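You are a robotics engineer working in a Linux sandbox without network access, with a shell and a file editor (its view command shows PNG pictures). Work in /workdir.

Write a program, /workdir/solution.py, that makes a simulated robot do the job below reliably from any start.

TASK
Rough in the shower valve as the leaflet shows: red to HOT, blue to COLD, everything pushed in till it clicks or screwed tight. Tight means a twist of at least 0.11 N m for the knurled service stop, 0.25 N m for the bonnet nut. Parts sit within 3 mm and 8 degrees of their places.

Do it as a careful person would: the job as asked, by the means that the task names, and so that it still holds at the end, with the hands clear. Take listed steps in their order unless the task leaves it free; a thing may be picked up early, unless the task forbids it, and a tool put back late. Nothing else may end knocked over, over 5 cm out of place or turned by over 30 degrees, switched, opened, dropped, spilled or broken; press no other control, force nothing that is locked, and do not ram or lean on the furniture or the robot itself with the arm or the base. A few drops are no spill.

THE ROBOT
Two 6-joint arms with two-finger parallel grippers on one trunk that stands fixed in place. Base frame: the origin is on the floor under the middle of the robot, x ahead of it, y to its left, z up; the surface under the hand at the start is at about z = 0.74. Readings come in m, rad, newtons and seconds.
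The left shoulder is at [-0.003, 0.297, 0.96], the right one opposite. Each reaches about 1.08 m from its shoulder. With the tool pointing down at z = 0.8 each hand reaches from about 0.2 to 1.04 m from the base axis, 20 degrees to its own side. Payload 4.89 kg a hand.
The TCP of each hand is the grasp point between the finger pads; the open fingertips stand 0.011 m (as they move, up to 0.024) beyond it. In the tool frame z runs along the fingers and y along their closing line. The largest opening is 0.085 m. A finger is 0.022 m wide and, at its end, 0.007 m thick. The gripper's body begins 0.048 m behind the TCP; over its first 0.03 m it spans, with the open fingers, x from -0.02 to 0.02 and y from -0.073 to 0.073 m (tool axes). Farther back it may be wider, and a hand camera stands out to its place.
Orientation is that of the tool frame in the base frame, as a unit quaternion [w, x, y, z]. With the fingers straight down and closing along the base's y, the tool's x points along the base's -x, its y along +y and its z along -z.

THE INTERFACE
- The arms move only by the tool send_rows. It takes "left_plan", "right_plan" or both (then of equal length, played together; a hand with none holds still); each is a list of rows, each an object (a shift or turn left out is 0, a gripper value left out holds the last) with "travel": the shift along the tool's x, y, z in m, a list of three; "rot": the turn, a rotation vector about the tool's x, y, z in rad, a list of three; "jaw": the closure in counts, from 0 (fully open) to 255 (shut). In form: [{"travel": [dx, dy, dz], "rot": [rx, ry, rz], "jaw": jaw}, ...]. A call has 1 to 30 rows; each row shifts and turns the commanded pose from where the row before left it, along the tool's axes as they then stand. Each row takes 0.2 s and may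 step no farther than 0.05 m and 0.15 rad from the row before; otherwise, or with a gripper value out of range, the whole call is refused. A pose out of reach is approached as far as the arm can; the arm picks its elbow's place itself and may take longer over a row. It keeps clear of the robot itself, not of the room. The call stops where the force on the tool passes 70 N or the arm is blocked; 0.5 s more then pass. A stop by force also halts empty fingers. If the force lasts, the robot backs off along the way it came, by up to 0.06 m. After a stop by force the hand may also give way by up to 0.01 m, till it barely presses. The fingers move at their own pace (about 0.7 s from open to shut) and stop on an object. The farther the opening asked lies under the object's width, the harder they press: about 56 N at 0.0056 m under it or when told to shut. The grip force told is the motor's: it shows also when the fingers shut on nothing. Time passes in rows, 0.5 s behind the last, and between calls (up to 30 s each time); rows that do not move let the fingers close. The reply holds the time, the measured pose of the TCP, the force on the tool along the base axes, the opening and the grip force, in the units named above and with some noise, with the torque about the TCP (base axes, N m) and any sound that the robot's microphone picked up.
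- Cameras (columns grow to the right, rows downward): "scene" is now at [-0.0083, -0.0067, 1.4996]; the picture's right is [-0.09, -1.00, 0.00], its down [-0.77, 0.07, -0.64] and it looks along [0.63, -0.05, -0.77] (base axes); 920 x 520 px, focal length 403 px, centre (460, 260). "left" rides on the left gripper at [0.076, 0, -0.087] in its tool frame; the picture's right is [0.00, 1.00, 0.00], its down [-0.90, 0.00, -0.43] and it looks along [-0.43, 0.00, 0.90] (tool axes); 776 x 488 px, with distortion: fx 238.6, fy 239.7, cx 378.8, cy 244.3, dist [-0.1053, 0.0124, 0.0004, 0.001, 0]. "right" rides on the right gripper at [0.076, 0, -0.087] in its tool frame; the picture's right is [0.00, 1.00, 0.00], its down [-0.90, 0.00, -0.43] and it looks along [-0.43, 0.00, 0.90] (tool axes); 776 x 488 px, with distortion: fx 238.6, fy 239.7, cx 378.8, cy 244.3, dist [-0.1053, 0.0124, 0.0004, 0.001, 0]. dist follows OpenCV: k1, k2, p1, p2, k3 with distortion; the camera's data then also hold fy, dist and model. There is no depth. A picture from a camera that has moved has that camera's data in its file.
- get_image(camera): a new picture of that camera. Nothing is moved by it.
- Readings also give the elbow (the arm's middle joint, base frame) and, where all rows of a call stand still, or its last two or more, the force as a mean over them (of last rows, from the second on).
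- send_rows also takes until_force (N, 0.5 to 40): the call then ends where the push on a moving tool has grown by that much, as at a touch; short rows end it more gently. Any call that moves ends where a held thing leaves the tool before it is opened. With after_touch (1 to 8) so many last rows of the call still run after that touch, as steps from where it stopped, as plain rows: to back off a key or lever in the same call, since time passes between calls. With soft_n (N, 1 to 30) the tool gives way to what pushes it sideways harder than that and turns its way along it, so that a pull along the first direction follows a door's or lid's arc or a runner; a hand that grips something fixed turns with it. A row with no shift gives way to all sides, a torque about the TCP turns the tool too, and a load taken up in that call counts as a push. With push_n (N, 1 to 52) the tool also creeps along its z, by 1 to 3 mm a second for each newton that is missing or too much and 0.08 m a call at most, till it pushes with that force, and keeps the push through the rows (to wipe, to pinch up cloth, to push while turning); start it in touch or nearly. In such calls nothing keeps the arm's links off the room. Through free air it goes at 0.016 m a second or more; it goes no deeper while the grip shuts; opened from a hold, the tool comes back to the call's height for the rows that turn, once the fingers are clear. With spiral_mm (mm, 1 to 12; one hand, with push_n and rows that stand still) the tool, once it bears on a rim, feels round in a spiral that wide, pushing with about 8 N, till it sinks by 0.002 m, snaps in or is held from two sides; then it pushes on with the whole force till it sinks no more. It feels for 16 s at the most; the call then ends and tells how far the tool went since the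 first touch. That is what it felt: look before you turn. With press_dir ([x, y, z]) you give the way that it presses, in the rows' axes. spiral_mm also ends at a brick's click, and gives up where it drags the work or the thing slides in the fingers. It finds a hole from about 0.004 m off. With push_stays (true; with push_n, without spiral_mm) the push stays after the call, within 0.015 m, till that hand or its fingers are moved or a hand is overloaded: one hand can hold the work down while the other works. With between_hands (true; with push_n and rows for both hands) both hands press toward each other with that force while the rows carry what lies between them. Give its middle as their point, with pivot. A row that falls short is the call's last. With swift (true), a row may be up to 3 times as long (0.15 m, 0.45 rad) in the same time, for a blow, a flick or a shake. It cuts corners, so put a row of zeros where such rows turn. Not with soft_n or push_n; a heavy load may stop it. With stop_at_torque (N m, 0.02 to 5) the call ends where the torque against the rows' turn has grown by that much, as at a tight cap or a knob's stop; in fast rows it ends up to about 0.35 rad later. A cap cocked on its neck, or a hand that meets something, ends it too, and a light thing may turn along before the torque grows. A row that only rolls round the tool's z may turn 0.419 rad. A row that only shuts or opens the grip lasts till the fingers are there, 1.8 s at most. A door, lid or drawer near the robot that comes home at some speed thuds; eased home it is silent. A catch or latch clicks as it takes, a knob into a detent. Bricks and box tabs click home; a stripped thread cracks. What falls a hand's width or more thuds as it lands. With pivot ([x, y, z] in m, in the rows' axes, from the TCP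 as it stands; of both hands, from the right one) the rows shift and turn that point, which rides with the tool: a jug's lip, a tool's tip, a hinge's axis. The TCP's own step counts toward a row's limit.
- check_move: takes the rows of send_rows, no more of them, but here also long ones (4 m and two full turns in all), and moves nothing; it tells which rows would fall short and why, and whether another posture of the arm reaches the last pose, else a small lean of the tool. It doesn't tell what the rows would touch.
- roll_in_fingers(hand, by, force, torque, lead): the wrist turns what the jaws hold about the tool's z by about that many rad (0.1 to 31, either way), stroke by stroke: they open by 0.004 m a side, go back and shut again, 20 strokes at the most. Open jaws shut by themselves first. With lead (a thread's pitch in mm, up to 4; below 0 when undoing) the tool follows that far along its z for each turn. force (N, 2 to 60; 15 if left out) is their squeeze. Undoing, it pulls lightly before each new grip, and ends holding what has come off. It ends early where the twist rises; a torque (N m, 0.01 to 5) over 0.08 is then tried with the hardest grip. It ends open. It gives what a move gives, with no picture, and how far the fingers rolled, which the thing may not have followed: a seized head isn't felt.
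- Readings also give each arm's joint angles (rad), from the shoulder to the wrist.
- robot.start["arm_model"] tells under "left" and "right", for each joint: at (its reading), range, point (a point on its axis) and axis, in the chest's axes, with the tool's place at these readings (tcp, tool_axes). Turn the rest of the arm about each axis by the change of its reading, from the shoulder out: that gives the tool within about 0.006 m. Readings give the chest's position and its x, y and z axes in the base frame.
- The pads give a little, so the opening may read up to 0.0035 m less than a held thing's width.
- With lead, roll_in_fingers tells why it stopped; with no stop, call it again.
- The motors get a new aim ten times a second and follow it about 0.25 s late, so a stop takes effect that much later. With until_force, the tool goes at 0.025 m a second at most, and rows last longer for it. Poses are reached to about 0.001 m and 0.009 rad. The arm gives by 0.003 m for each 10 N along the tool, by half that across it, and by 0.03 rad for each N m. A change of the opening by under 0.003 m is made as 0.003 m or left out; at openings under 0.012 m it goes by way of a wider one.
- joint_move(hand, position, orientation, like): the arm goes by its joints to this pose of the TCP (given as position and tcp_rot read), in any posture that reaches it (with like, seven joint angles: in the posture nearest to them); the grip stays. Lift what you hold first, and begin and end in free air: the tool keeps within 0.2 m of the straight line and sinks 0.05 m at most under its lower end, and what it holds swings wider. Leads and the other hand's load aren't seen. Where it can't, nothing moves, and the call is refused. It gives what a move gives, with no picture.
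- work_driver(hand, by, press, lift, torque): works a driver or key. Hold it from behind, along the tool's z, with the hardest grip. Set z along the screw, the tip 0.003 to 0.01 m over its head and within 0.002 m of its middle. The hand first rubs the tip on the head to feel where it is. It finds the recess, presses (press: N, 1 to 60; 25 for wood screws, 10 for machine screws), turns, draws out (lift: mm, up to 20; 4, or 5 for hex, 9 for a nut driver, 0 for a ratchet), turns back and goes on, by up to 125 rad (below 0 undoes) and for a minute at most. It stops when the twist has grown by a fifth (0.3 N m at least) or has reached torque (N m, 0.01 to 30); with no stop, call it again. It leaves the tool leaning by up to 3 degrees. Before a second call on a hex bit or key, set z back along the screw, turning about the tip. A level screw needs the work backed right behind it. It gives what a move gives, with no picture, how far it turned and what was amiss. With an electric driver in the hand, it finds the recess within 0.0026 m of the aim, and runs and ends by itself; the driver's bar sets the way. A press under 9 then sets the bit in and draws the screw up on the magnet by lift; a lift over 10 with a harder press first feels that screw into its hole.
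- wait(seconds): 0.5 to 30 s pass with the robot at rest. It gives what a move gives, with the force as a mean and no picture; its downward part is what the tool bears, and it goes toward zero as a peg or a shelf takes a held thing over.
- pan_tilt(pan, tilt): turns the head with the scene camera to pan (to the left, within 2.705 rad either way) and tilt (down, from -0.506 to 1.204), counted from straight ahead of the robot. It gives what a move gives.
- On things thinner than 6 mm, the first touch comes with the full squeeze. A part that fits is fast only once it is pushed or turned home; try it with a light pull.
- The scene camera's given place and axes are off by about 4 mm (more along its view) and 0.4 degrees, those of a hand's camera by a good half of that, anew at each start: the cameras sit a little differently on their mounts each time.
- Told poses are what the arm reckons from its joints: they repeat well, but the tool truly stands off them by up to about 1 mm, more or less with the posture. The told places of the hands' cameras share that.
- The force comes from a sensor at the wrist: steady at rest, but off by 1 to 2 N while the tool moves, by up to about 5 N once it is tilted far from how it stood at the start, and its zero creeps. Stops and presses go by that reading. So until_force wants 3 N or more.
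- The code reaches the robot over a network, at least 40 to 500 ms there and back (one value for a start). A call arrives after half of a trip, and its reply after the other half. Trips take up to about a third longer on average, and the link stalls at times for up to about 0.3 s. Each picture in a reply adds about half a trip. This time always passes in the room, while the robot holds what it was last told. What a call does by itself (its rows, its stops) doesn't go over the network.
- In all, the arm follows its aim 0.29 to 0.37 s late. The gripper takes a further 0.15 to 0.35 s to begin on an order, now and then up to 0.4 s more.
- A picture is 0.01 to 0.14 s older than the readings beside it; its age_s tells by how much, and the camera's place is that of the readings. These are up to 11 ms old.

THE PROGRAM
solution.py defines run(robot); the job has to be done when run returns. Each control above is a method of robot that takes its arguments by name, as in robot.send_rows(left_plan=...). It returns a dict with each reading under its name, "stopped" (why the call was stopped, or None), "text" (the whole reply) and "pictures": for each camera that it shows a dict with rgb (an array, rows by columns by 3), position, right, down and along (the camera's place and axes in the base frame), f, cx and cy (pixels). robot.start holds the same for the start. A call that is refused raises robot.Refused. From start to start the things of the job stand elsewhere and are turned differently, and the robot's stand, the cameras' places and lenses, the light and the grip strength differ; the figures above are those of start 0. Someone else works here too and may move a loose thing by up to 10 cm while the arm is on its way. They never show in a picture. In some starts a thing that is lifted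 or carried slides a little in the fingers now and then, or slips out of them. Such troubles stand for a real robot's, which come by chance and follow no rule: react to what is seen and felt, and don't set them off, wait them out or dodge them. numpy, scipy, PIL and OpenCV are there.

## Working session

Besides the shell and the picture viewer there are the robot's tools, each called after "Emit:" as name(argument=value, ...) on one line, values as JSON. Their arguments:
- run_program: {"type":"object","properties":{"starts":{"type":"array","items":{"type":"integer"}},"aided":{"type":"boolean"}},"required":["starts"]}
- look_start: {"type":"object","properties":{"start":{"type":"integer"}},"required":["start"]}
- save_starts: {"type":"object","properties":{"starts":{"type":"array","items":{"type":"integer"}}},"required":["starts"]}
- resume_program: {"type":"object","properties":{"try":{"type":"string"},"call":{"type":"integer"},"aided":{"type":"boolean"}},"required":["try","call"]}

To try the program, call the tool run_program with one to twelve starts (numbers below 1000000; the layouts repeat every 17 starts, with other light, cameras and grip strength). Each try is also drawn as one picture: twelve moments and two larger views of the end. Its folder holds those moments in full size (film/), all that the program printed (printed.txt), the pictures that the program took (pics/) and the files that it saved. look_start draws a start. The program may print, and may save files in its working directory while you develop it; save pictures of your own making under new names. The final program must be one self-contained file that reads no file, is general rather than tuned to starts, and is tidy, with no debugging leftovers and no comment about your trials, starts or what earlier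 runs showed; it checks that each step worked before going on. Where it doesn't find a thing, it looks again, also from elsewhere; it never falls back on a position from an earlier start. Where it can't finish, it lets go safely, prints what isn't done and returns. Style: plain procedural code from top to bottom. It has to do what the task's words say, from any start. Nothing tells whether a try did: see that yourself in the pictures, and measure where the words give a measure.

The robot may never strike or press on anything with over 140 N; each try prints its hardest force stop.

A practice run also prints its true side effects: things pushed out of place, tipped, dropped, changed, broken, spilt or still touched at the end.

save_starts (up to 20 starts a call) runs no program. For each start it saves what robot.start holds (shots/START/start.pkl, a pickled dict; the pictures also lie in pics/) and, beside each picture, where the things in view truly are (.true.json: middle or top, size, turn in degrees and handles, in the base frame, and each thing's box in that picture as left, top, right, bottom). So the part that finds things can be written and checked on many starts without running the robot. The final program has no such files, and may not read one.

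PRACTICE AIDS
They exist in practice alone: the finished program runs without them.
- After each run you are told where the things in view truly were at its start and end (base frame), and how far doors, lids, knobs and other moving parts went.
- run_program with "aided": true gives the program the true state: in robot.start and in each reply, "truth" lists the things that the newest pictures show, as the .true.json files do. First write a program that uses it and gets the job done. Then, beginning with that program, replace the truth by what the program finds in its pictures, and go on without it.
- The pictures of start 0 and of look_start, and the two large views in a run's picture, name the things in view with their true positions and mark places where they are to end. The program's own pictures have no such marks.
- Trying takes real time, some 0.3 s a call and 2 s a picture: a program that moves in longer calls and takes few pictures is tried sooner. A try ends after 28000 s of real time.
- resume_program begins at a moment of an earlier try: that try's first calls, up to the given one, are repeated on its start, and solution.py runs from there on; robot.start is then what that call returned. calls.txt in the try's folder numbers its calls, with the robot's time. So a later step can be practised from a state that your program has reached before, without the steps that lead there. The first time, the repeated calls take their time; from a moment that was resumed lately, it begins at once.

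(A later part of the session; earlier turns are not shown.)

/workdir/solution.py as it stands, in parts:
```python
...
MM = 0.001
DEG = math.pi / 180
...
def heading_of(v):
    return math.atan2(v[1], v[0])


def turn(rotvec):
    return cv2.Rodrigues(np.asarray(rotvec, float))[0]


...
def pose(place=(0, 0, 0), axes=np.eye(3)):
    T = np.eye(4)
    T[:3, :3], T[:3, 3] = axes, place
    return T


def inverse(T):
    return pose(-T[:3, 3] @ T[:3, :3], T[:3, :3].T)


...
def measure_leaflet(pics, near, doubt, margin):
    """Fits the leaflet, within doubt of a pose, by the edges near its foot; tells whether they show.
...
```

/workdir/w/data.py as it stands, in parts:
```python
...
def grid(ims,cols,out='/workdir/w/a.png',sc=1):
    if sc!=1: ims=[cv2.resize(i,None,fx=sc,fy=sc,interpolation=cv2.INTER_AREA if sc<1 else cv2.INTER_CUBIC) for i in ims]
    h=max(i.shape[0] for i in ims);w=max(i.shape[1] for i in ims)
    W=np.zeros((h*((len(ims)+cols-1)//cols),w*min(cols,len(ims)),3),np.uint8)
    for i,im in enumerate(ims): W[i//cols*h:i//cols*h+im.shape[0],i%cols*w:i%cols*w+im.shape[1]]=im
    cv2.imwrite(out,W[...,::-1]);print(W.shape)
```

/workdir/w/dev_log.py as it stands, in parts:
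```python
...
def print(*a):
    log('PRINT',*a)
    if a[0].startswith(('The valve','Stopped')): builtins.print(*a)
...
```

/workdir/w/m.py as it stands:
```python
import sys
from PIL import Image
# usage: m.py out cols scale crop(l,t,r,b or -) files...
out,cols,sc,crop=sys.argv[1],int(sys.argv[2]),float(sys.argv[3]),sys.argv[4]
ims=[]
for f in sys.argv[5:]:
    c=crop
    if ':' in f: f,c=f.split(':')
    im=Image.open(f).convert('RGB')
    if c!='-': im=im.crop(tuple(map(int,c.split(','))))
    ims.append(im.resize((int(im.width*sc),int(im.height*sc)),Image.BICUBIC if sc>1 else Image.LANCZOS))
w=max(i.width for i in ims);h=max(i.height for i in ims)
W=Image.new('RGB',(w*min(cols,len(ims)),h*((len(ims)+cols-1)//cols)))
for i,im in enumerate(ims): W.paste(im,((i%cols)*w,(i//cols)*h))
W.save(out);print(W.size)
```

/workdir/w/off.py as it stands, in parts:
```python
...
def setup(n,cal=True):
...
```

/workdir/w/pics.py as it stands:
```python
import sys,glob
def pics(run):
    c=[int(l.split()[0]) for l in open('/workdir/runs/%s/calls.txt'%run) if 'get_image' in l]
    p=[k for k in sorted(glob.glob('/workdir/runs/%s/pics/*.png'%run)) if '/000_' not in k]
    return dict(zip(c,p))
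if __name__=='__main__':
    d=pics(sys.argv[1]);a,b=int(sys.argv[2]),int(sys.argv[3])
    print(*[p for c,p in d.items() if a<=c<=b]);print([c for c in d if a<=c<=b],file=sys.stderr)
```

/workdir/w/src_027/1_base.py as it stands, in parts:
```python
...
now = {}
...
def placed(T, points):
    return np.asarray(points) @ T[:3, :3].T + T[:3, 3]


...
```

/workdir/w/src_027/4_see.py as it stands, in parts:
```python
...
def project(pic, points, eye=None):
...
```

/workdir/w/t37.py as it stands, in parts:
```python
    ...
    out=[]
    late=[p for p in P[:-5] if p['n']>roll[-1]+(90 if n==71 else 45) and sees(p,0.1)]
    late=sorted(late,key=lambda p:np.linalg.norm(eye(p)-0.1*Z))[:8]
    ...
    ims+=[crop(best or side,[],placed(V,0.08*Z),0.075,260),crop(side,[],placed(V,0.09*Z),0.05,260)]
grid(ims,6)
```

View /workdir/w/a.png

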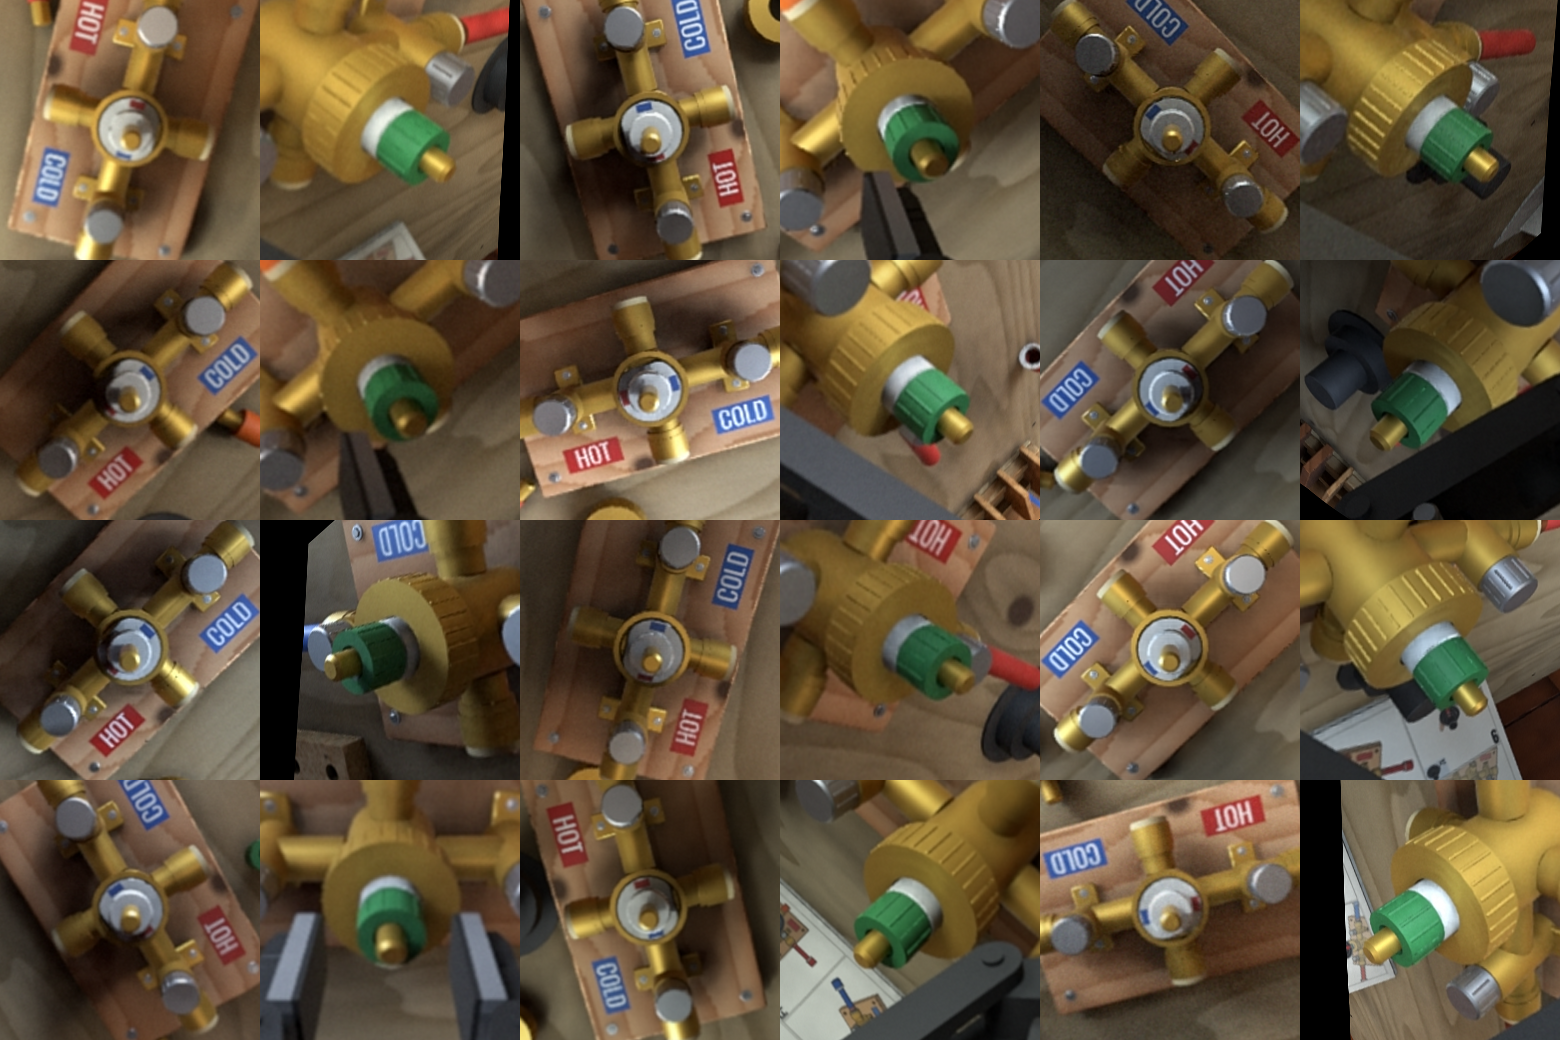

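Emit:
run_program(starts=[74,75,76,77,78,91,92,93,94,95])

```text
start 74: the program ran to its end; ended at 1168 s after 389 calls; force stops 0; side effects: none; picture: runs/028_start74/film.png
truly, at the start (base frame, m): valve cartridge middle [0.653, 0.066, 0.78], turned -70.0 degrees; red supply tail middle [0.727, 0.147, 0.748], turned 143.0 degrees; red test cap middle [0.823, 0.16, 0.752], turned 150.0 degrees; knurled service stop middle [0.587, -0.185, 0.751], turned -72.0 degrees; blue supply tail middle [0.588, -0.081, 0.748], turned -18.0 degrees; blue test cap middle [0.433, -0.129, 0.752], turned -18.0 degrees; knurled service stop middle [0.5, -0.231, 0.751], turned 126.0 degrees; copper riser middle [0.595, -0.265, 0.748], turned 47.0 degrees; blanking plug middle [0.569, 0.011, 0.752], turned -143.0 degrees; bonnet nut middle [0.78, -0.141, 0.748], turned -153.0 degrees; limit ring middle [0.914, -0.099, 0.748], turned 113.0 degrees; plaster guard middle [1.032, 0.076, 0.768], turned 152.0 degrees; drilled block middle [0.668, -0.23, 0.75], turned -135.0 degrees
truly, at the end (base frame, m): red supply tail middle [0.837, 0.081, 0.782], turned 135.0 degrees; red test cap middle [0.872, 0.116, 0.782], turned 135.0 degrees; knurled service stop middle [0.697, -0.06, 0.809], turned -20.0 degrees; blue supply tail middle [0.64, -0.116, 0.782], turned -45.0 degrees; blue test cap middle [0.606, -0.151, 0.782], turned -45.0 degrees; knurled service stop middle [0.781, 0.025, 0.809], turned 121.0 degrees; copper riser middle [0.807, -0.086, 0.782], turned 45.0 degrees; blanking plug middle [0.696, 0.025, 0.782], turned -135.0 degrees; plaster guard middle [0.739, -0.018, 0.839], turned 138.0 degrees
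The valve is roughed in.

start 75: the program ran to its end; ended at 1210 s after 414 calls; force stops 0; side effects: none; picture: runs/028_start75/film.png
truly, at the start (base frame, m): valve cartridge middle [0.683, 0.289, 0.78], turned 131.0 degrees; red supply tail middle [0.715, 0.228, 0.748], turned 148.0 degrees; red test cap middle [0.834, 0.378, 0.752], turned 166.0 degrees; knurled service stop middle [0.59, -0.014, 0.751], turned 125.0 degrees; blue supply tail middle [0.486, -0.024, 0.748], turned -36.0 degrees; blue test cap middle [0.549, -0.036, 0.752], turned -62.0 degrees; knurled service stop middle [0.658, -0.184, 0.751], turned 156.0 degrees; copper riser middle [0.576, -0.249, 0.748], turned 72.0 degrees; blanking plug middle [0.535, 0.077, 0.752], turned -129.0 degrees; bonnet nut middle [0.6, 0.189, 0.748], turned -27.0 degrees; limit ring middle [0.866, 0.107, 0.748], turned -95.0 degrees; plaster guard middle [0.831, 0.201, 0.768], turned -23.0 degrees; drilled block middle [0.633, -0.124, 0.75], turned -135.0 degrees
truly, at the end (base frame, m): red supply tail middle [0.802, 0.187, 0.782], turned 135.0 degrees; red test cap middle [0.837, 0.222, 0.782], turned 135.0 degrees; knurled service stop middle [0.661, 0.046, 0.809], turned 166.0 degrees; blue supply tail middle [0.605, -0.01, 0.782], turned -45.0 degrees; blue test cap middle [0.57, -0.045, 0.782], turned -45.0 degrees; knurled service stop middle [0.746, 0.131, 0.809], turned 138.0 degrees; copper riser middle [0.772, 0.02, 0.782], turned 45.0 degrees; blanking plug middle [0.661, 0.131, 0.783], turned -135.0 degrees; plaster guard middle [0.704, 0.089, 0.839], turned -41.0 degrees
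The valve is roughed in.

start 76: the program ran to its end; ended at 1427 s after 502 calls; force stops 0; side effects: none; picture: runs/028_start76/film.png
truly, at the start (base frame, m): valve cartridge middle [0.879, 0.41, 0.78], turned 77.0 degrees; red supply tail middle [0.856, 0.299, 0.748], turned 108.0 degrees; red test cap middle [0.725, 0.394, 0.752], turned 96.0 degrees; knurled service stop middle [0.576, 0.206, 0.751], turned -123.0 degrees; blue supply tail middle [0.435, 0.019, 0.748], turned -45.0 degrees; blue test cap middle [0.368, 0.021, 0.752], turned -22.0 degrees; knurled service stop middle [0.541, 0.039, 0.751], turned 21.0 degrees; copper riser middle [0.517, -0.195, 0.748], turned 76.0 degrees; blanking plug middle [0.523, 0.148, 0.752], turned -135.0 degrees; bonnet nut middle [0.767, 0.059, 0.748], turned -123.0 degrees; limit ring middle [0.7, 0.032, 0.748], turned -167.0 degrees; plaster guard middle [0.976, 0.158, 0.768], turned 21.0 degrees; drilled block middle [0.598, -0.088, 0.75], turned -135.0 degrees; leaflet middle [0.82, -0.123, 0.873], turned -134.0 degrees
truly, at the end (base frame, m): red supply tail middle [0.767, 0.222, 0.782], turned -45.0 degrees; red test cap middle [0.801, 0.257, 0.782], turned -82.0 degrees; knurled service stop middle [0.711, 0.166, 0.809], turned 137.0 degrees; blue supply tail middle [0.57, 0.025, 0.782], turned -45.0 degrees; blue test cap middle [0.535, -0.009, 0.782], turned -45.0 degrees; knurled service stop middle [0.626, 0.081, 0.809], turned 165.0 degrees; copper riser middle [0.737, 0.056, 0.782], turned 45.0 degrees; blanking plug middle [0.625, 0.166, 0.782], turned -135.0 degrees; plaster guard middle [0.668, 0.124, 0.839], turned 18.0 degrees
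service stop at COLD: it has slid in the fingers
service stop at COLD: it has slid in the fingers
red supply tail: it slipped out of the fingers
red test cap: it slipped out of the fingers
red test cap: it slipped out of the fingers
The valve is roughed in.

start 77: the program ran to its end; ended at 1126 s after 408 calls; force stops 0; side effects: none; picture: runs/028_start77/film.png
truly, at the start (base frame, m): valve cartridge middle [0.9, 0.362, 0.78], turned -102.0 degrees; red supply tail middle [0.748, 0.15, 0.748], turned 124.0 degrees; red test cap middle [0.887, 0.217, 0.752], turned 139.0 degrees; knurled service stop middle [0.734, -0.157, 0.751], turned 169.0 degrees; blue supply tail middle [0.503, -0.15, 0.748], turned -65.0 degrees; blue test cap middle [0.483, -0.063, 0.752], turned -43.0 degrees; knurled service stop middle [0.435, -0.23, 0.751], turned -68.0 degrees; copper riser middle [0.572, -0.288, 0.748], turned 47.0 degrees; blanking plug middle [0.631, -0.105, 0.752], turned -168.0 degrees; bonnet nut middle [0.888, 0.048, 0.748], turned -16.0 degrees; limit ring middle [0.604, -0.173, 0.748], turned -77.0 degrees; plaster guard middle [1.065, 0.094, 0.768], turned -88.0 degrees; drilled block middle [0.668, -0.23, 0.75], turned -135.0 degrees; leaflet middle [0.883, -0.272, 0.873], turned -134.0 degrees
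truly, at the end (base frame, m): red supply tail middle [0.837, 0.081, 0.782], turned 135.0 degrees; red test cap middle [0.872, 0.116, 0.782], turned 135.0 degrees; knurled service stop middle [0.781, 0.025, 0.809], turned 138.0 degrees; blue supply tail middle [0.641, -0.116, 0.782], turned -45.0 degrees; blue test cap middle [0.606, -0.151, 0.782], turned -45.0 degrees; knurled service stop middle [0.697, -0.06, 0.809], turned -167.0 degrees; copper riser middle [0.807, -0.086, 0.782], turned 45.0 degrees; blanking plug middle [0.696, 0.025, 0.782], turned -135.0 degrees; plaster guard middle [0.739, -0.018, 0.839], turned -103.0 degrees
The valve is roughed in.

start 78: the program ran to its end; ended at 1426 s after 495 calls; force stops 0; side effects: none; picture: runs/028_start78/film.png
truly, at the start (base frame, m): valve cartridge middle [0.617, 0.002, 0.78], turned 99.0 degrees; red supply tail middle [0.938, 0.03, 0.748], turned 155.0 degrees; red test cap middle [0.809, 0.092, 0.752], turned 145.0 degrees; knurled service stop middle [0.542, -0.057, 0.751], turned -60.0 degrees; blue supply tail middle [0.542, -0.141, 0.748], turned -51.0 degrees; blue test cap middle [0.451, -0.178, 0.752], turned -59.0 degrees; knurled service stop middle [0.618, -0.08, 0.751], turned 84.0 degrees; copper riser middle [0.745, -0.395, 0.748], turned 64.0 degrees; blanking plug middle [0.595, -0.235, 0.752], turned -165.0 degrees; bonnet nut middle [1.042, 0.173, 0.748], turned -104.0 degrees; limit ring middle [0.61, -0.155, 0.748], turned 79.0 degrees; plaster guard middle [0.906, 0.245, 0.768], turned -159.0 degrees; drilled block middle [0.668, -0.301, 0.75], turned -135.0 degrees; leaflet middle [0.957, -0.164, 0.873], turned -137.0 degrees
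truly, at the end (base frame, m): red supply tail middle [0.837, 0.01, 0.782], turned 135.0 degrees; red test cap middle [0.872, 0.045, 0.782], turned -45.0 degrees; knurled service stop middle [0.781, -0.046, 0.809], turned 137.0 degrees; blue supply tail middle [0.64, -0.187, 0.782], turned -45.0 degrees; blue test cap middle [0.606, -0.222, 0.782], turned -45.0 degrees; knurled service stop middle [0.697, -0.131, 0.809], turned -87.0 degrees; copper riser middle [0.807, -0.157, 0.782], turned 45.0 degrees; blanking plug middle [0.696, -0.045, 0.782], turned -135.0 degrees; plaster guard middle [0.739, -0.088, 0.839], turned 171.0 degrees; drilled block middle [0.668, -0.301, 0.75], turned -135.0 degrees
The valve is roughed in.

start 91: the program ran to its end; ended at 1115 s after 396 calls; force stops 0; side effects: none; picture: runs/028_start91/film.png
truly, at the start (base frame, m): valve cartridge middle [0.653, 0.066, 0.78], turned -70.0 degrees; red supply tail middle [0.727, 0.147, 0.748], turned 143.0 degrees; red test cap middle [0.823, 0.16, 0.752], turned 150.0 degrees; knurled service stop middle [0.587, -0.185, 0.751], turned -72.0 degrees; blue supply tail middle [0.588, -0.081, 0.748], turned -18.0 degrees; blue test cap middle [0.433, -0.129, 0.752], turned -18.0 degrees; knurled service stop middle [0.5, -0.231, 0.751], turned 126.0 degrees; copper riser middle [0.595, -0.265, 0.748], turned 47.0 degrees; blanking plug middle [0.569, 0.011, 0.752], turned -143.0 degrees; bonnet nut middle [0.78, -0.141, 0.748], turned -153.0 degrees; limit ring middle [0.914, -0.099, 0.748], turned 113.0 degrees; plaster guard middle [1.032, 0.076, 0.768], turned 152.0 degrees; drilled block middle [0.668, -0.23, 0.75], turned -135.0 degrees; leaflet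 middle [0.915, -0.31, 0.873], turned -140.0 degrees
truly, at the end (base frame, m): red supply tail middle [0.837, 0.081, 0.782], turned 135.0 degrees; red test cap middle [0.872, 0.116, 0.782], turned 135.0 degrees; knurled service stop middle [0.697, -0.06, 0.809], turned -165.0 degrees; blue supply tail middle [0.64, -0.116, 0.782], turned -45.0 degrees; blue test cap middle [0.606, -0.151, 0.782], turned -45.0 degrees; knurled service stop middle [0.781, 0.025, 0.809], turned 137.0 degrees; copper riser middle [0.807, -0.086, 0.782], turned 45.0 degrees; blanking plug middle [0.696, 0.025, 0.783], turned -135.0 degrees; plaster guard middle [0.739, -0.018, 0.839], turned 137.0 degrees
The valve is roughed in.

start 92: the program ran to its end; ended at 1541 s after 514 calls; force stops 0; side effects: none; picture: runs/028_start92/film.png
truly, at the start (base frame, m): valve cartridge middle [0.683, 0.289, 0.78], turned 131.0 degrees; red supply tail middle [0.715, 0.228, 0.748], turned 148.0 degrees; red test cap middle [0.834, 0.378, 0.752], turned 166.0 degrees; knurled service stop middle [0.59, -0.014, 0.751], turned 125.0 degrees; blue supply tail middle [0.486, -0.024, 0.748], turned -36.0 degrees; blue test cap middle [0.549, -0.036, 0.752], turned -62.0 degrees; knurled service stop middle [0.658, -0.184, 0.751], turned 156.0 degrees; copper riser middle [0.576, -0.249, 0.748], turned 72.0 degrees; blanking plug middle [0.535, 0.077, 0.752], turned -129.0 degrees; bonnet nut middle [0.6, 0.189, 0.748], turned -27.0 degrees; limit ring middle [0.866, 0.107, 0.748], turned -95.0 degrees; plaster guard middle [0.831, 0.201, 0.768], turned -23.0 degrees; drilled block middle [0.633, -0.124, 0.75], turned -135.0 degrees
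truly, at the end (base frame, m): red supply tail middle [0.802, 0.187, 0.782], turned 135.0 degrees; red test cap middle [0.837, 0.222, 0.782], turned 135.0 degrees; knurled service stop middle [0.661, 0.046, 0.809], turned -158.0 degrees; blue supply tail middle [0.605, -0.01, 0.782], turned -45.0 degrees; blue test cap middle [0.57, -0.045, 0.782], turned -45.0 degrees; knurled service stop middle [0.746, 0.131, 0.809], turned 140.0 degrees; copper riser middle [0.772, 0.02, 0.782], turned 45.0 degrees; blanking plug middle [0.661, 0.131, 0.782], turned -135.0 degrees; plaster guard middle [0.704, 0.089, 0.839], turned -39.0 degrees
service stop at COLD: it slipped out of the fingers
valve cartridge: it slipped out of the fingers
The valve is roughed in.

start 93: the program ran to its end; ended at 1141 s after 385 calls; force stops 0; side effects: none; picture: runs/028_start93/film.png
truly, at the start (base frame, m): valve cartridge middle [0.879, 0.409, 0.78], turned 77.0 degrees; red supply tail middle [0.856, 0.299, 0.748], turned 108.0 degrees; red test cap middle [0.725, 0.394, 0.752], turned 96.0 degrees; knurled service stop middle [0.576, 0.206, 0.751], turned -123.0 degrees; blue supply tail middle [0.435, 0.019, 0.748], turned -45.0 degrees; blue test cap middle [0.368, 0.021, 0.752], turned -22.0 degrees; knurled service stop middle [0.541, 0.038, 0.751], turned 21.0 degrees; copper riser middle [0.517, -0.195, 0.748], turned 76.0 degrees; blanking plug middle [0.523, 0.148, 0.752], turned -135.0 degrees; bonnet nut middle [0.767, 0.058, 0.748], turned -123.0 degrees; limit ring middle [0.7, 0.031, 0.748], turned -167.0 degrees; plaster guard middle [0.976, 0.158, 0.768], turned 21.0 degrees; leaflet middle [0.82, -0.123, 0.873], turned -134.0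 degrees; drilled block middle [0.598, -0.088, 0.75], turned -135.0 degrees
truly, at the end (base frame, m): red supply tail middle [0.767, 0.222, 0.782], turned 135.0 degrees; red test cap middle [0.801, 0.257, 0.782], turned 135.0 degrees; knurled service stop middle [0.711, 0.166, 0.809], turned 150.0 degrees; blue supply tail middle [0.57, 0.025, 0.782], turned -45.0 degrees; blue test cap middle [0.535, -0.009, 0.782], turned -45.0 degrees; knurled service stop middle [0.626, 0.081, 0.809], turned 166.0 degrees; copper riser middle [0.737, 0.055, 0.782], turned 45.0 degrees; blanking plug middle [0.625, 0.166, 0.782], turned -135.0 degrees; plaster guard middle [0.668, 0.124, 0.839], turned 21.0 degrees
The valve is roughed in.

start 94: the program ran to its end; ended at 1290 s after 440 calls; force stops 0; side effects: none; picture: runs/028_start94/film.png
truly, at the start (base frame, m): valve cartridge middle [0.9, 0.362, 0.78], turned -102.0 degrees; red supply tail middle [0.748, 0.15, 0.748], turned 124.0 degrees; red test cap middle [0.887, 0.217, 0.752], turned 139.0 degrees; knurled service stop middle [0.734, -0.157, 0.751], turned 169.0 degrees; blue supply tail middle [0.503, -0.15, 0.748], turned -65.0 degrees; blue test cap middle [0.483, -0.063, 0.752], turned -43.0 degrees; knurled service stop middle [0.435, -0.23, 0.751], turned -68.0 degrees; copper riser middle [0.572, -0.288, 0.748], turned 47.0 degrees; blanking plug middle [0.631, -0.105, 0.752], turned -168.0 degrees; bonnet nut middle [0.888, 0.048, 0.748], turned -16.0 degrees; limit ring middle [0.604, -0.173, 0.748], turned -77.0 degrees; plaster guard middle [1.065, 0.094, 0.768], turned -88.0 degrees; drilled block middle [0.668, -0.23, 0.75], turned -135.0 degrees; leaflet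 middle [0.883, -0.272, 0.873], turned -134.0 degrees
truly, at the end (base frame, m): red supply tail middle [0.837, 0.081, 0.782], turned 135.0 degrees; red test cap middle [0.872, 0.116, 0.782], turned 135.0 degrees; knurled service stop middle [0.697, -0.06, 0.809], turned -166.0 degrees; blue supply tail middle [0.641, -0.116, 0.782], turned -45.0 degrees; blue test cap middle [0.606, -0.151, 0.782], turned -45.0 degrees; knurled service stop middle [0.781, 0.025, 0.809], turned 150.0 degrees; copper riser middle [0.807, -0.086, 0.782], turned 45.0 degrees; blanking plug middle [0.696, 0.025, 0.782], turned -135.0 degrees; plaster guard middle [0.739, -0.018, 0.839], turned -94.0 degrees
red supply tail: the fingers missed it
plaster guard: it is not in the fingers as it should be
The valve is roughed in.

start 95: the program ran to its end; ended at 1419 s after 486 calls; force stops 0; side effects: none; picture: runs/028_start95/film.png
truly, at the start (base frame, m): valve cartridge middle [0.617, 0.002, 0.78], turned 99.0 degrees; red supply tail middle [0.938, 0.03, 0.748], turned 155.0 degrees; red test cap middle [0.809, 0.092, 0.752], turned 145.0 degrees; knurled service stop middle [0.542, -0.057, 0.751], turned -60.0 degrees; blue supply tail middle [0.542, -0.141, 0.748], turned -51.0 degrees; blue test cap middle [0.451, -0.178, 0.752], turned -59.0 degrees; knurled service stop middle [0.618, -0.08, 0.751], turned 84.0 degrees; copper riser middle [0.745, -0.395, 0.748], turned 64.0 degrees; blanking plug middle [0.595, -0.235, 0.752], turned -165.0 degrees; bonnet nut middle [1.042, 0.173, 0.748], turned -104.0 degrees; limit ring middle [0.61, -0.155, 0.748], turned 79.0 degrees; plaster guard middle [0.906, 0.245, 0.768], turned -159.0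 degrees; drilled block middle [0.668, -0.3, 0.75], turned -135.0 degrees; leaflet middle [0.957, -0.164, 0.873], turned -137.0 degrees
truly, at the end (base frame, m): red supply tail middle [0.837, 0.01, 0.782], turned 135.0 degrees; red test cap middle [0.872, 0.045, 0.782], turned 135.0 degrees; knurled service stop middle [0.697, -0.131, 0.809], turned -166.0 degrees; blue supply tail middle [0.641, -0.187, 0.782], turned -45.0 degrees; blue test cap middle [0.606, -0.221, 0.782], turned -45.0 degrees; knurled service stop middle [0.781, -0.046, 0.809], turned 122.0 degrees; copper riser middle [0.807, -0.157, 0.782], turned 45.0 degrees; blanking plug middle [0.697, -0.046, 0.782], turned -135.0 degrees; plaster guard middle [0.739, -0.088, 0.839], turned 171.0 degrees; drilled block middle [0.668, -0.3, 0.75], turned -135.0 degrees
The valve is roughed in.
```

```bash
cd /workdir; for s in 62 68 71; do echo == $s; awk '$4=="get_image"||$4=="roll_in_fingers"{printf "%s%s ", ($4=="get_image"?"":"R"),$1}' runs/027_start$s/calls.txt; echo; done; cmp solution.py runs/027_start62/solution.py && echo same
```

```text
== 62
5 8 10 12 14 16 21 23 25 27 30 33 36 39 42 45 48 51 54 57 64 72 R78 R79 90 92 94 96 98 101 104 107 109 111 113 117 125 132 R136 R137 147 153 161 184 200 205 212 219 R223 R224 235 238 245 258 260 263 272 278 285 295 297 299 302 313 316 322 332 334 337 344 355 357 361 369 379 381 384 391 400 402 405 412 421 423 426 435 450 
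== 68
5 8 10 12 14 16 21 23 25 27 29 31 33 35 37 39 42 45 48 53 60 67 R73 R74 86 89 98 101 103 105 107 110 118 125 R130 R131 142 147 155 181 196 199 206 213 R217 R218 229 232 239 250 252 255 261 270 272 275 282 291 293 296 303 312 315 318 325 334 336 339 348 360 363 366 373 383 385 388 395 410 
== 71
5 7 9 11 13 15 20 22 24 26 29 32 34 36 39 41 45 47 49 51 53 55 57 59 61 63 66 68 71 73 75 77 79 81 84 90 97 R101 R102 113 116 127 130 136 143 R148 R149 158 161 172 174 176 178 182 188 216 229 232 239 245 R251 R252 263 266 276 278 280 282 286 293 303 305 308 316 326 329 331 333 335 339 347 357 359 362 369 379 381 384 391 401 403 406 415 428 430 433 441 450 452 455 465 478 480 492 
same
```

```bash
cd /workdir/w && python - <<'E'
s=open('t37.py').read()
i=s.index('G={');j=s.index('\n',i)
s=s[:i]+"G={74:(.739,-.018),75:(.704,.089),76:(.668,.124),77:(.739,-.018),78:(.739,-.088),91:(.739,-.018),92:(.704,.089),93:(.668,.124),94:(.739,-.018),95:(.739,-.088)};ends=[]"+s[j:]
s=s.replace('027_','028_').replace('(90 if n==71 else 45) and sees','45 and sees')
s=s.replace('grid(ims,6)','''    p=P[-1];a,b=np.meshgrid(np.linspace(.23,-.23,780),np.linspace(-.17,.1,458))
    ends.append(cv2.remap(p['rgb'],project(p,placed(now['valve'][p['camera']],np.stack([a,b,0*a+.042],-1))).astype(np.float32),None,cv2.INTER_CUBIC).clip(0,255).astype(np.uint8))
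grid(ends,3);os.rename('a.png','b.png')
grid(ims,6)''')
open('t38.py','w').write(s)
E
python t38.py
```

```text
74 3 nut [ 0.01 -0.01  0.2 ] 0.51 ring [-0.65 -0.19  0.25] 0.83 marks -1
75 1 nut [-0.13  0.43 -0.78] 0.45 ring [-0.52  0.11  0.72] 0.8 marks -1
76 7 nut [0.02 0.03 0.12] 0.44 ring [0.44 0.36 0.22] 0.73 marks -1
77 3 nut [-0.17  0.37 -0.12] 0.39 ring [-0.07  0.71  0.06] 0.65 marks 0
78 5 nut [0.23 0.23 0.56] 0.47 ring [-0.11  0.34  0.53] 0.75 marks 0
91 3 nut [0.29 0.31 0.21] 0.48 ring [-0.18 -0.03  0.29] 0.79 marks 4
92 1 nut [-0.14 -0.12 -0.17] 0.56 ring [-0.35  1.12 -1.45] 0.82 marks 0
93 1 nut [-0.11  0.2   0.16] 0.32 ring [ 0.36 -0.03  0.6 ] 0.81 marks 0
94 6 nut [-0.25 -0.27 -0.08] 0.43 ring [-0.33 -0.    0.11] 0.72 marks 1
95 5 nut [-0.41  0.31  0.02] 0.46 ring [-0.75  0.5   0.1 ] 0.78 marks -1
(1832, 2340, 3)
(1040, 1560, 3)
```

View /workdir/w/a.png

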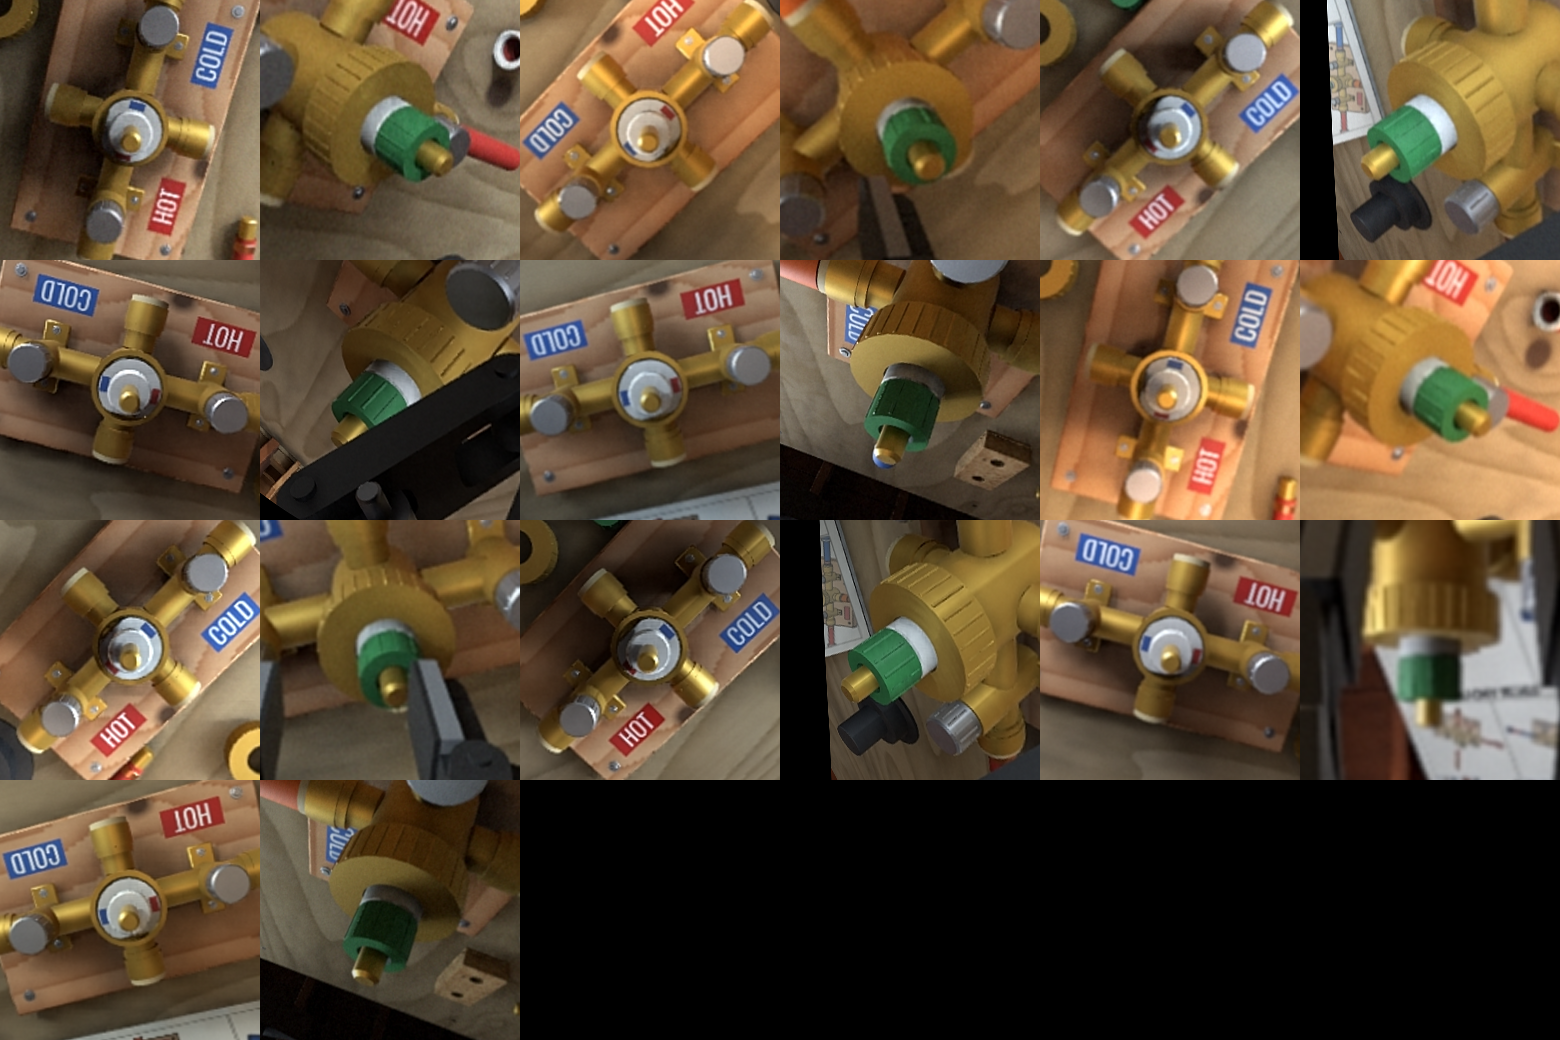

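View /workdir/w/b.png

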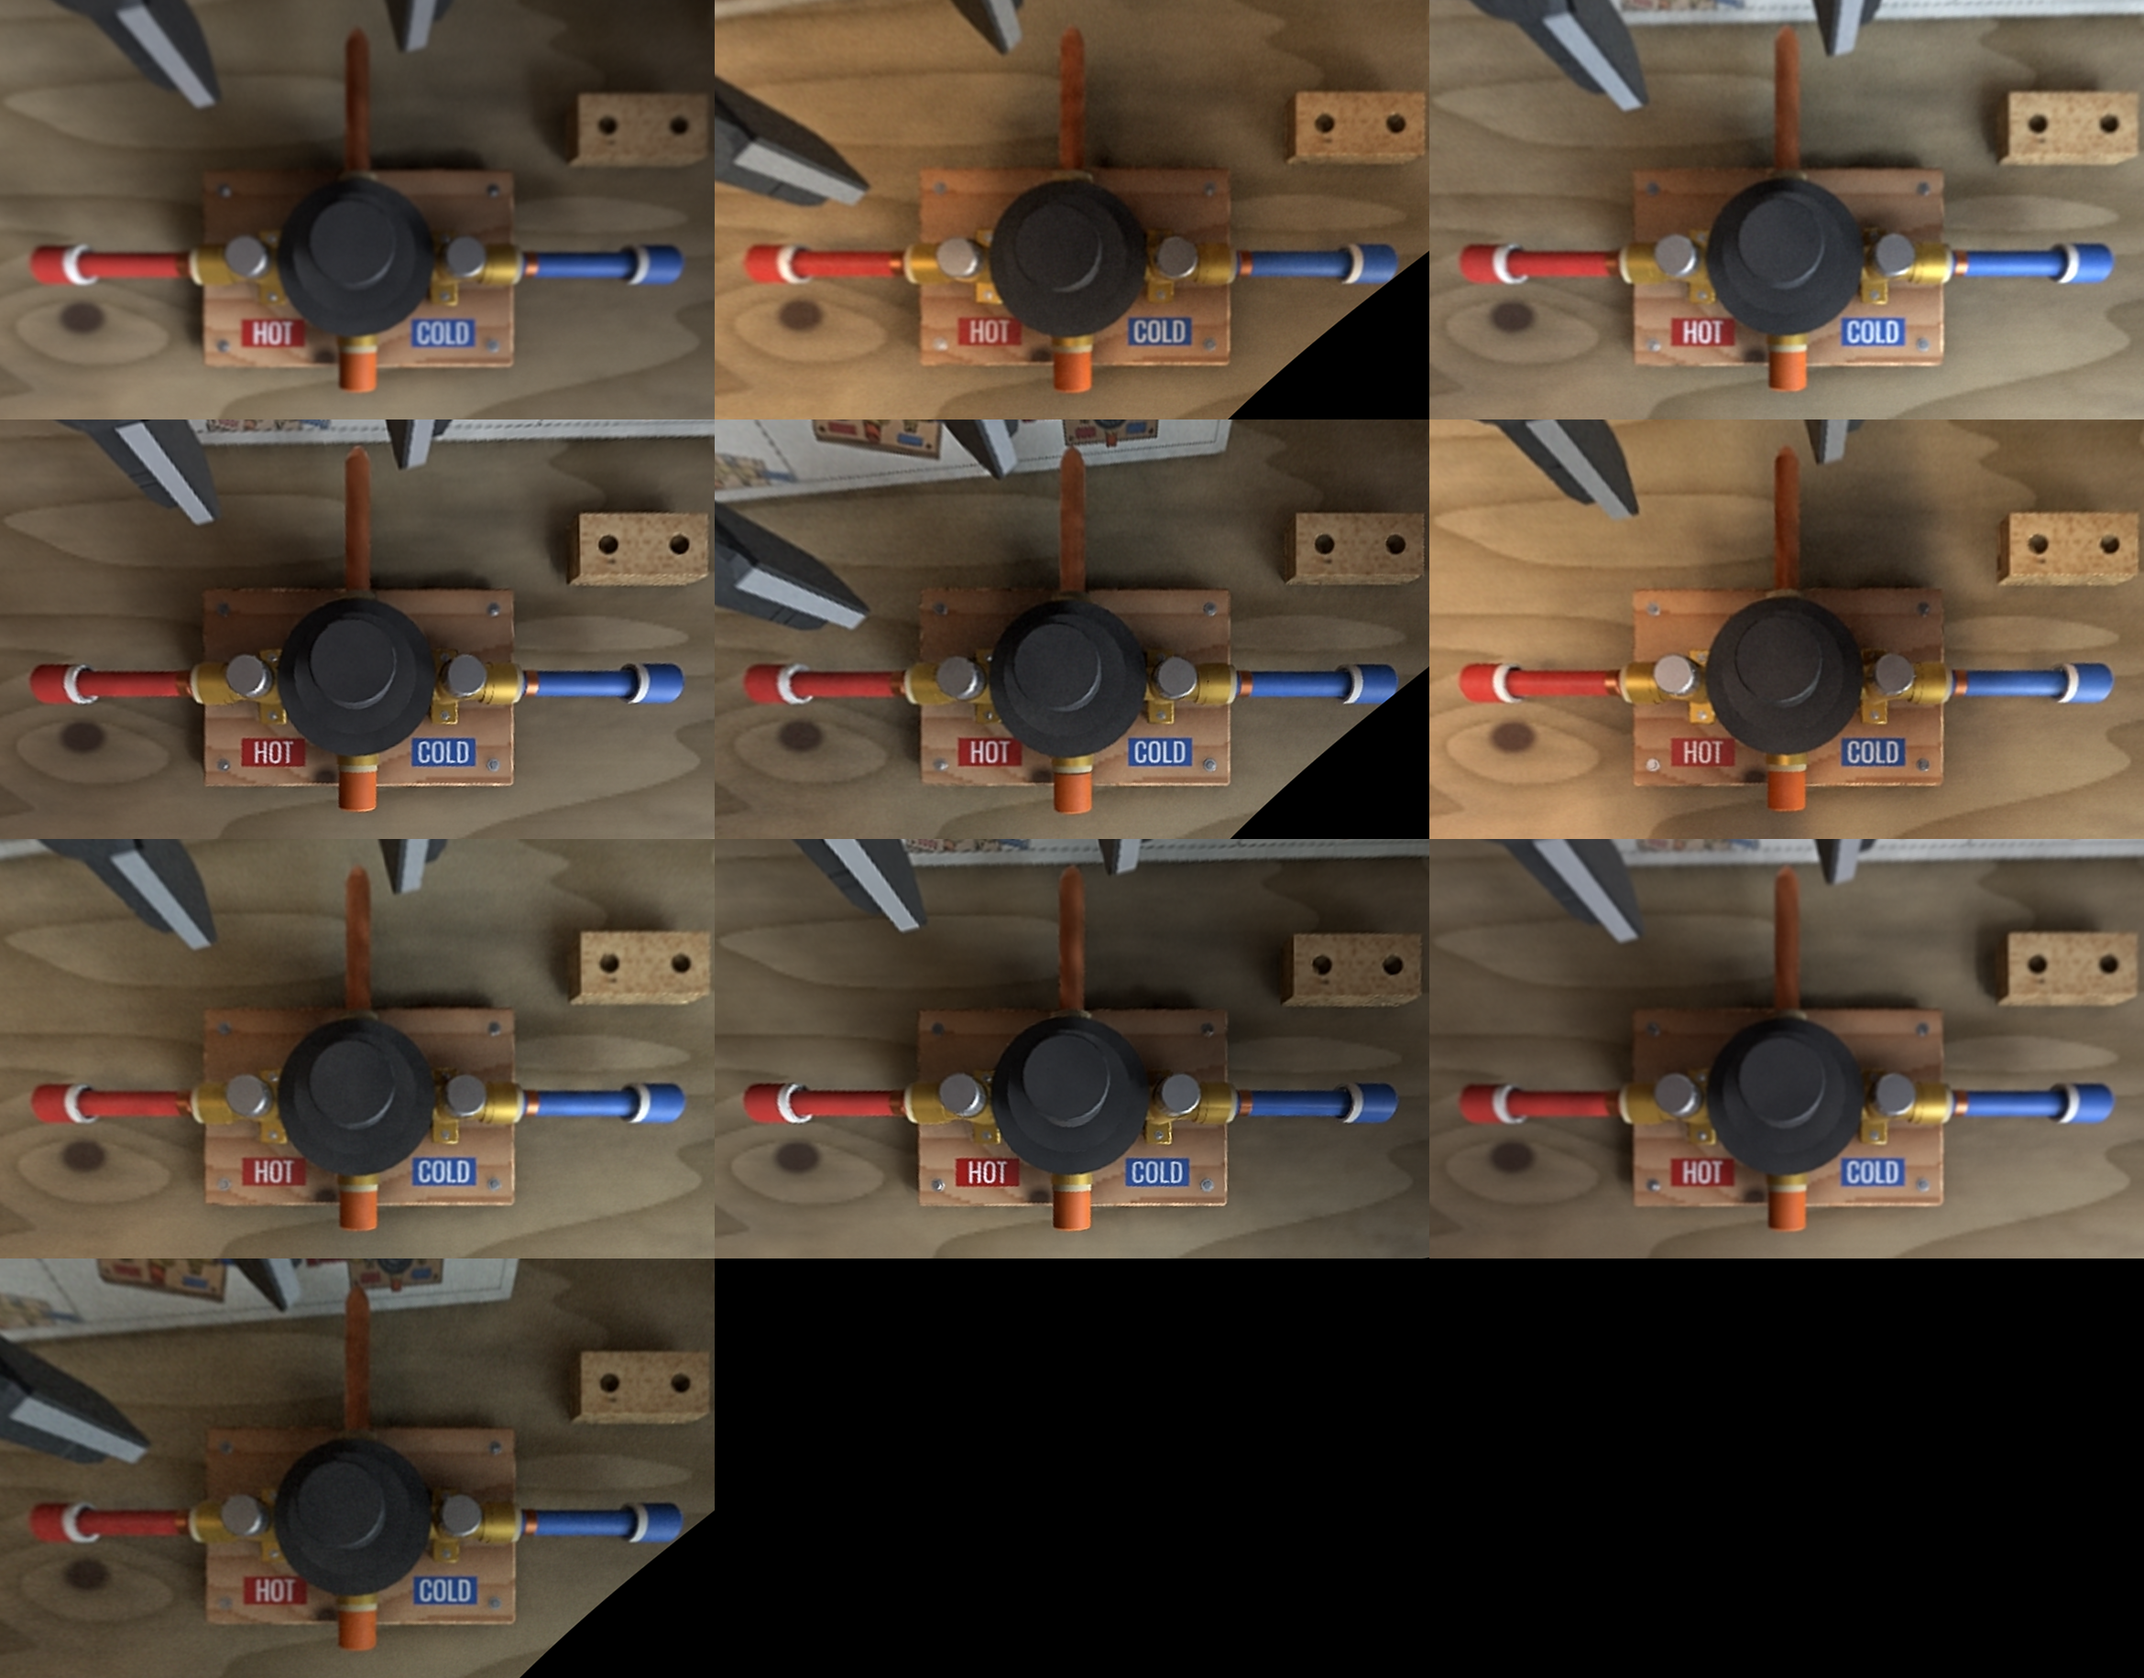

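```bash
cd /workdir && awk '$4=="get_image"{printf "%s ",$1}' runs/028_start94/calls.txt | tail -c 120; echo; python w/m.py w/b.png 4 0.6 - $(python w/pics.py 027_start71 263 278) $(ls runs/028_start94/pics/*.png | tail -9 | head -4); cd w; cat > t39.py <<'E'
exec(open('t38.py').read().split('ims=[]')[0])
for n in (78,95):
    D,_=setup(27,False);L=D['L']@pose((0,.096,0));fs=sorted(glob.glob('../runs/028_start%d/pics/*.json'%n))
    P=[rd(f) for f in fs[-12:]]
    ok=measure_leaflet(P,L@pose((0,-.03,0),turn(-7*DEG*Z)),0.05,2);M=now['things']['leaflet'][0]
    print(n,ok,np.linalg.norm(placed(M,(0,-.096,0))-placed(L,(0,-.096,0)))/MM,heading_of((inverse(L)@M)[:,0])/DEG)
E
python t39.py; cd ..; cmp solution.py runs/028_start95/solution.py && echo "solution.py is the tested file"
```

```text
272 283 286 294 306 308 311 317 326 328 331 339 349 351 354 361 373 375 378 384 393 395 398 408 410 412 414 417 424 438 
(1860, 584)
78 True 44.20948404039551 7.422646144343181
95 True 42.7744012539949 6.676809584961066
solution.py is the tested file[263, 266, 276, 278]
```

View /workdir/w/b.png

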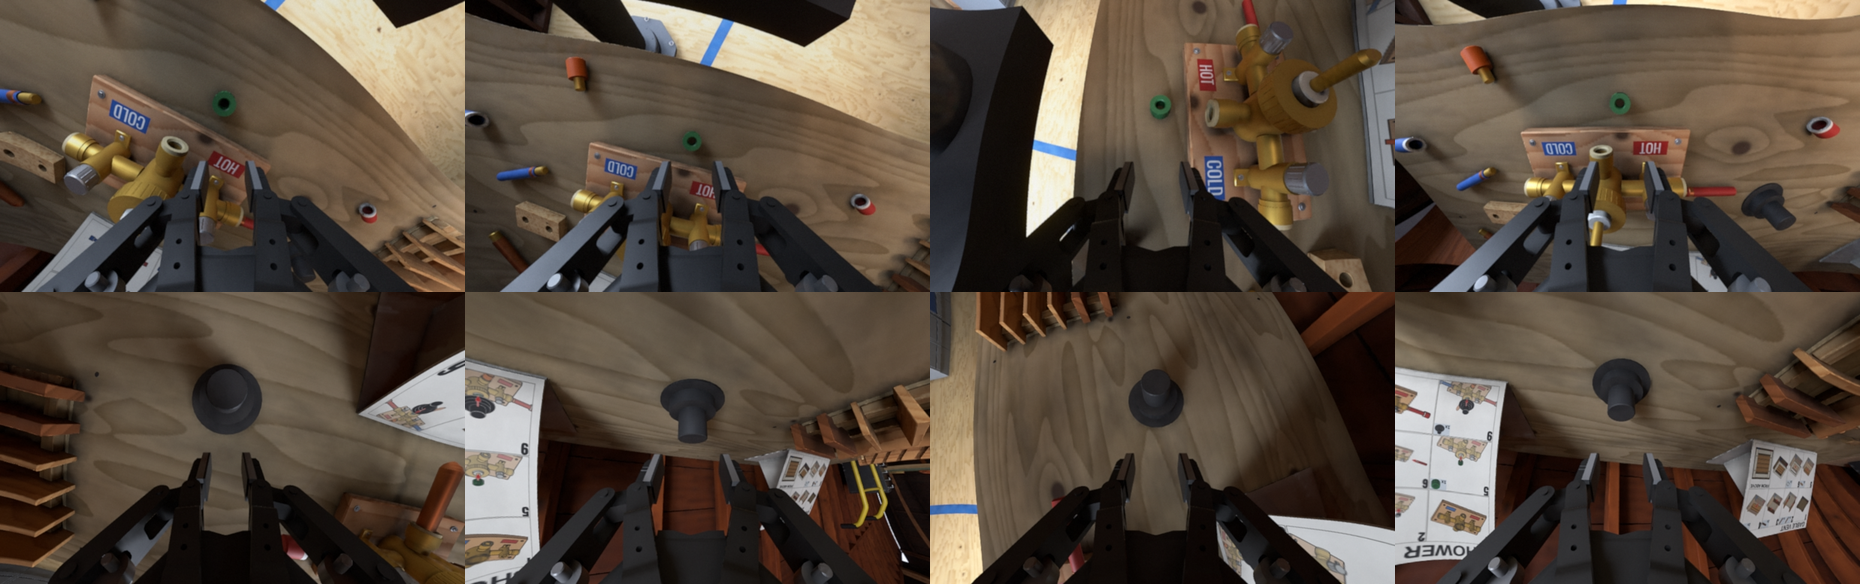

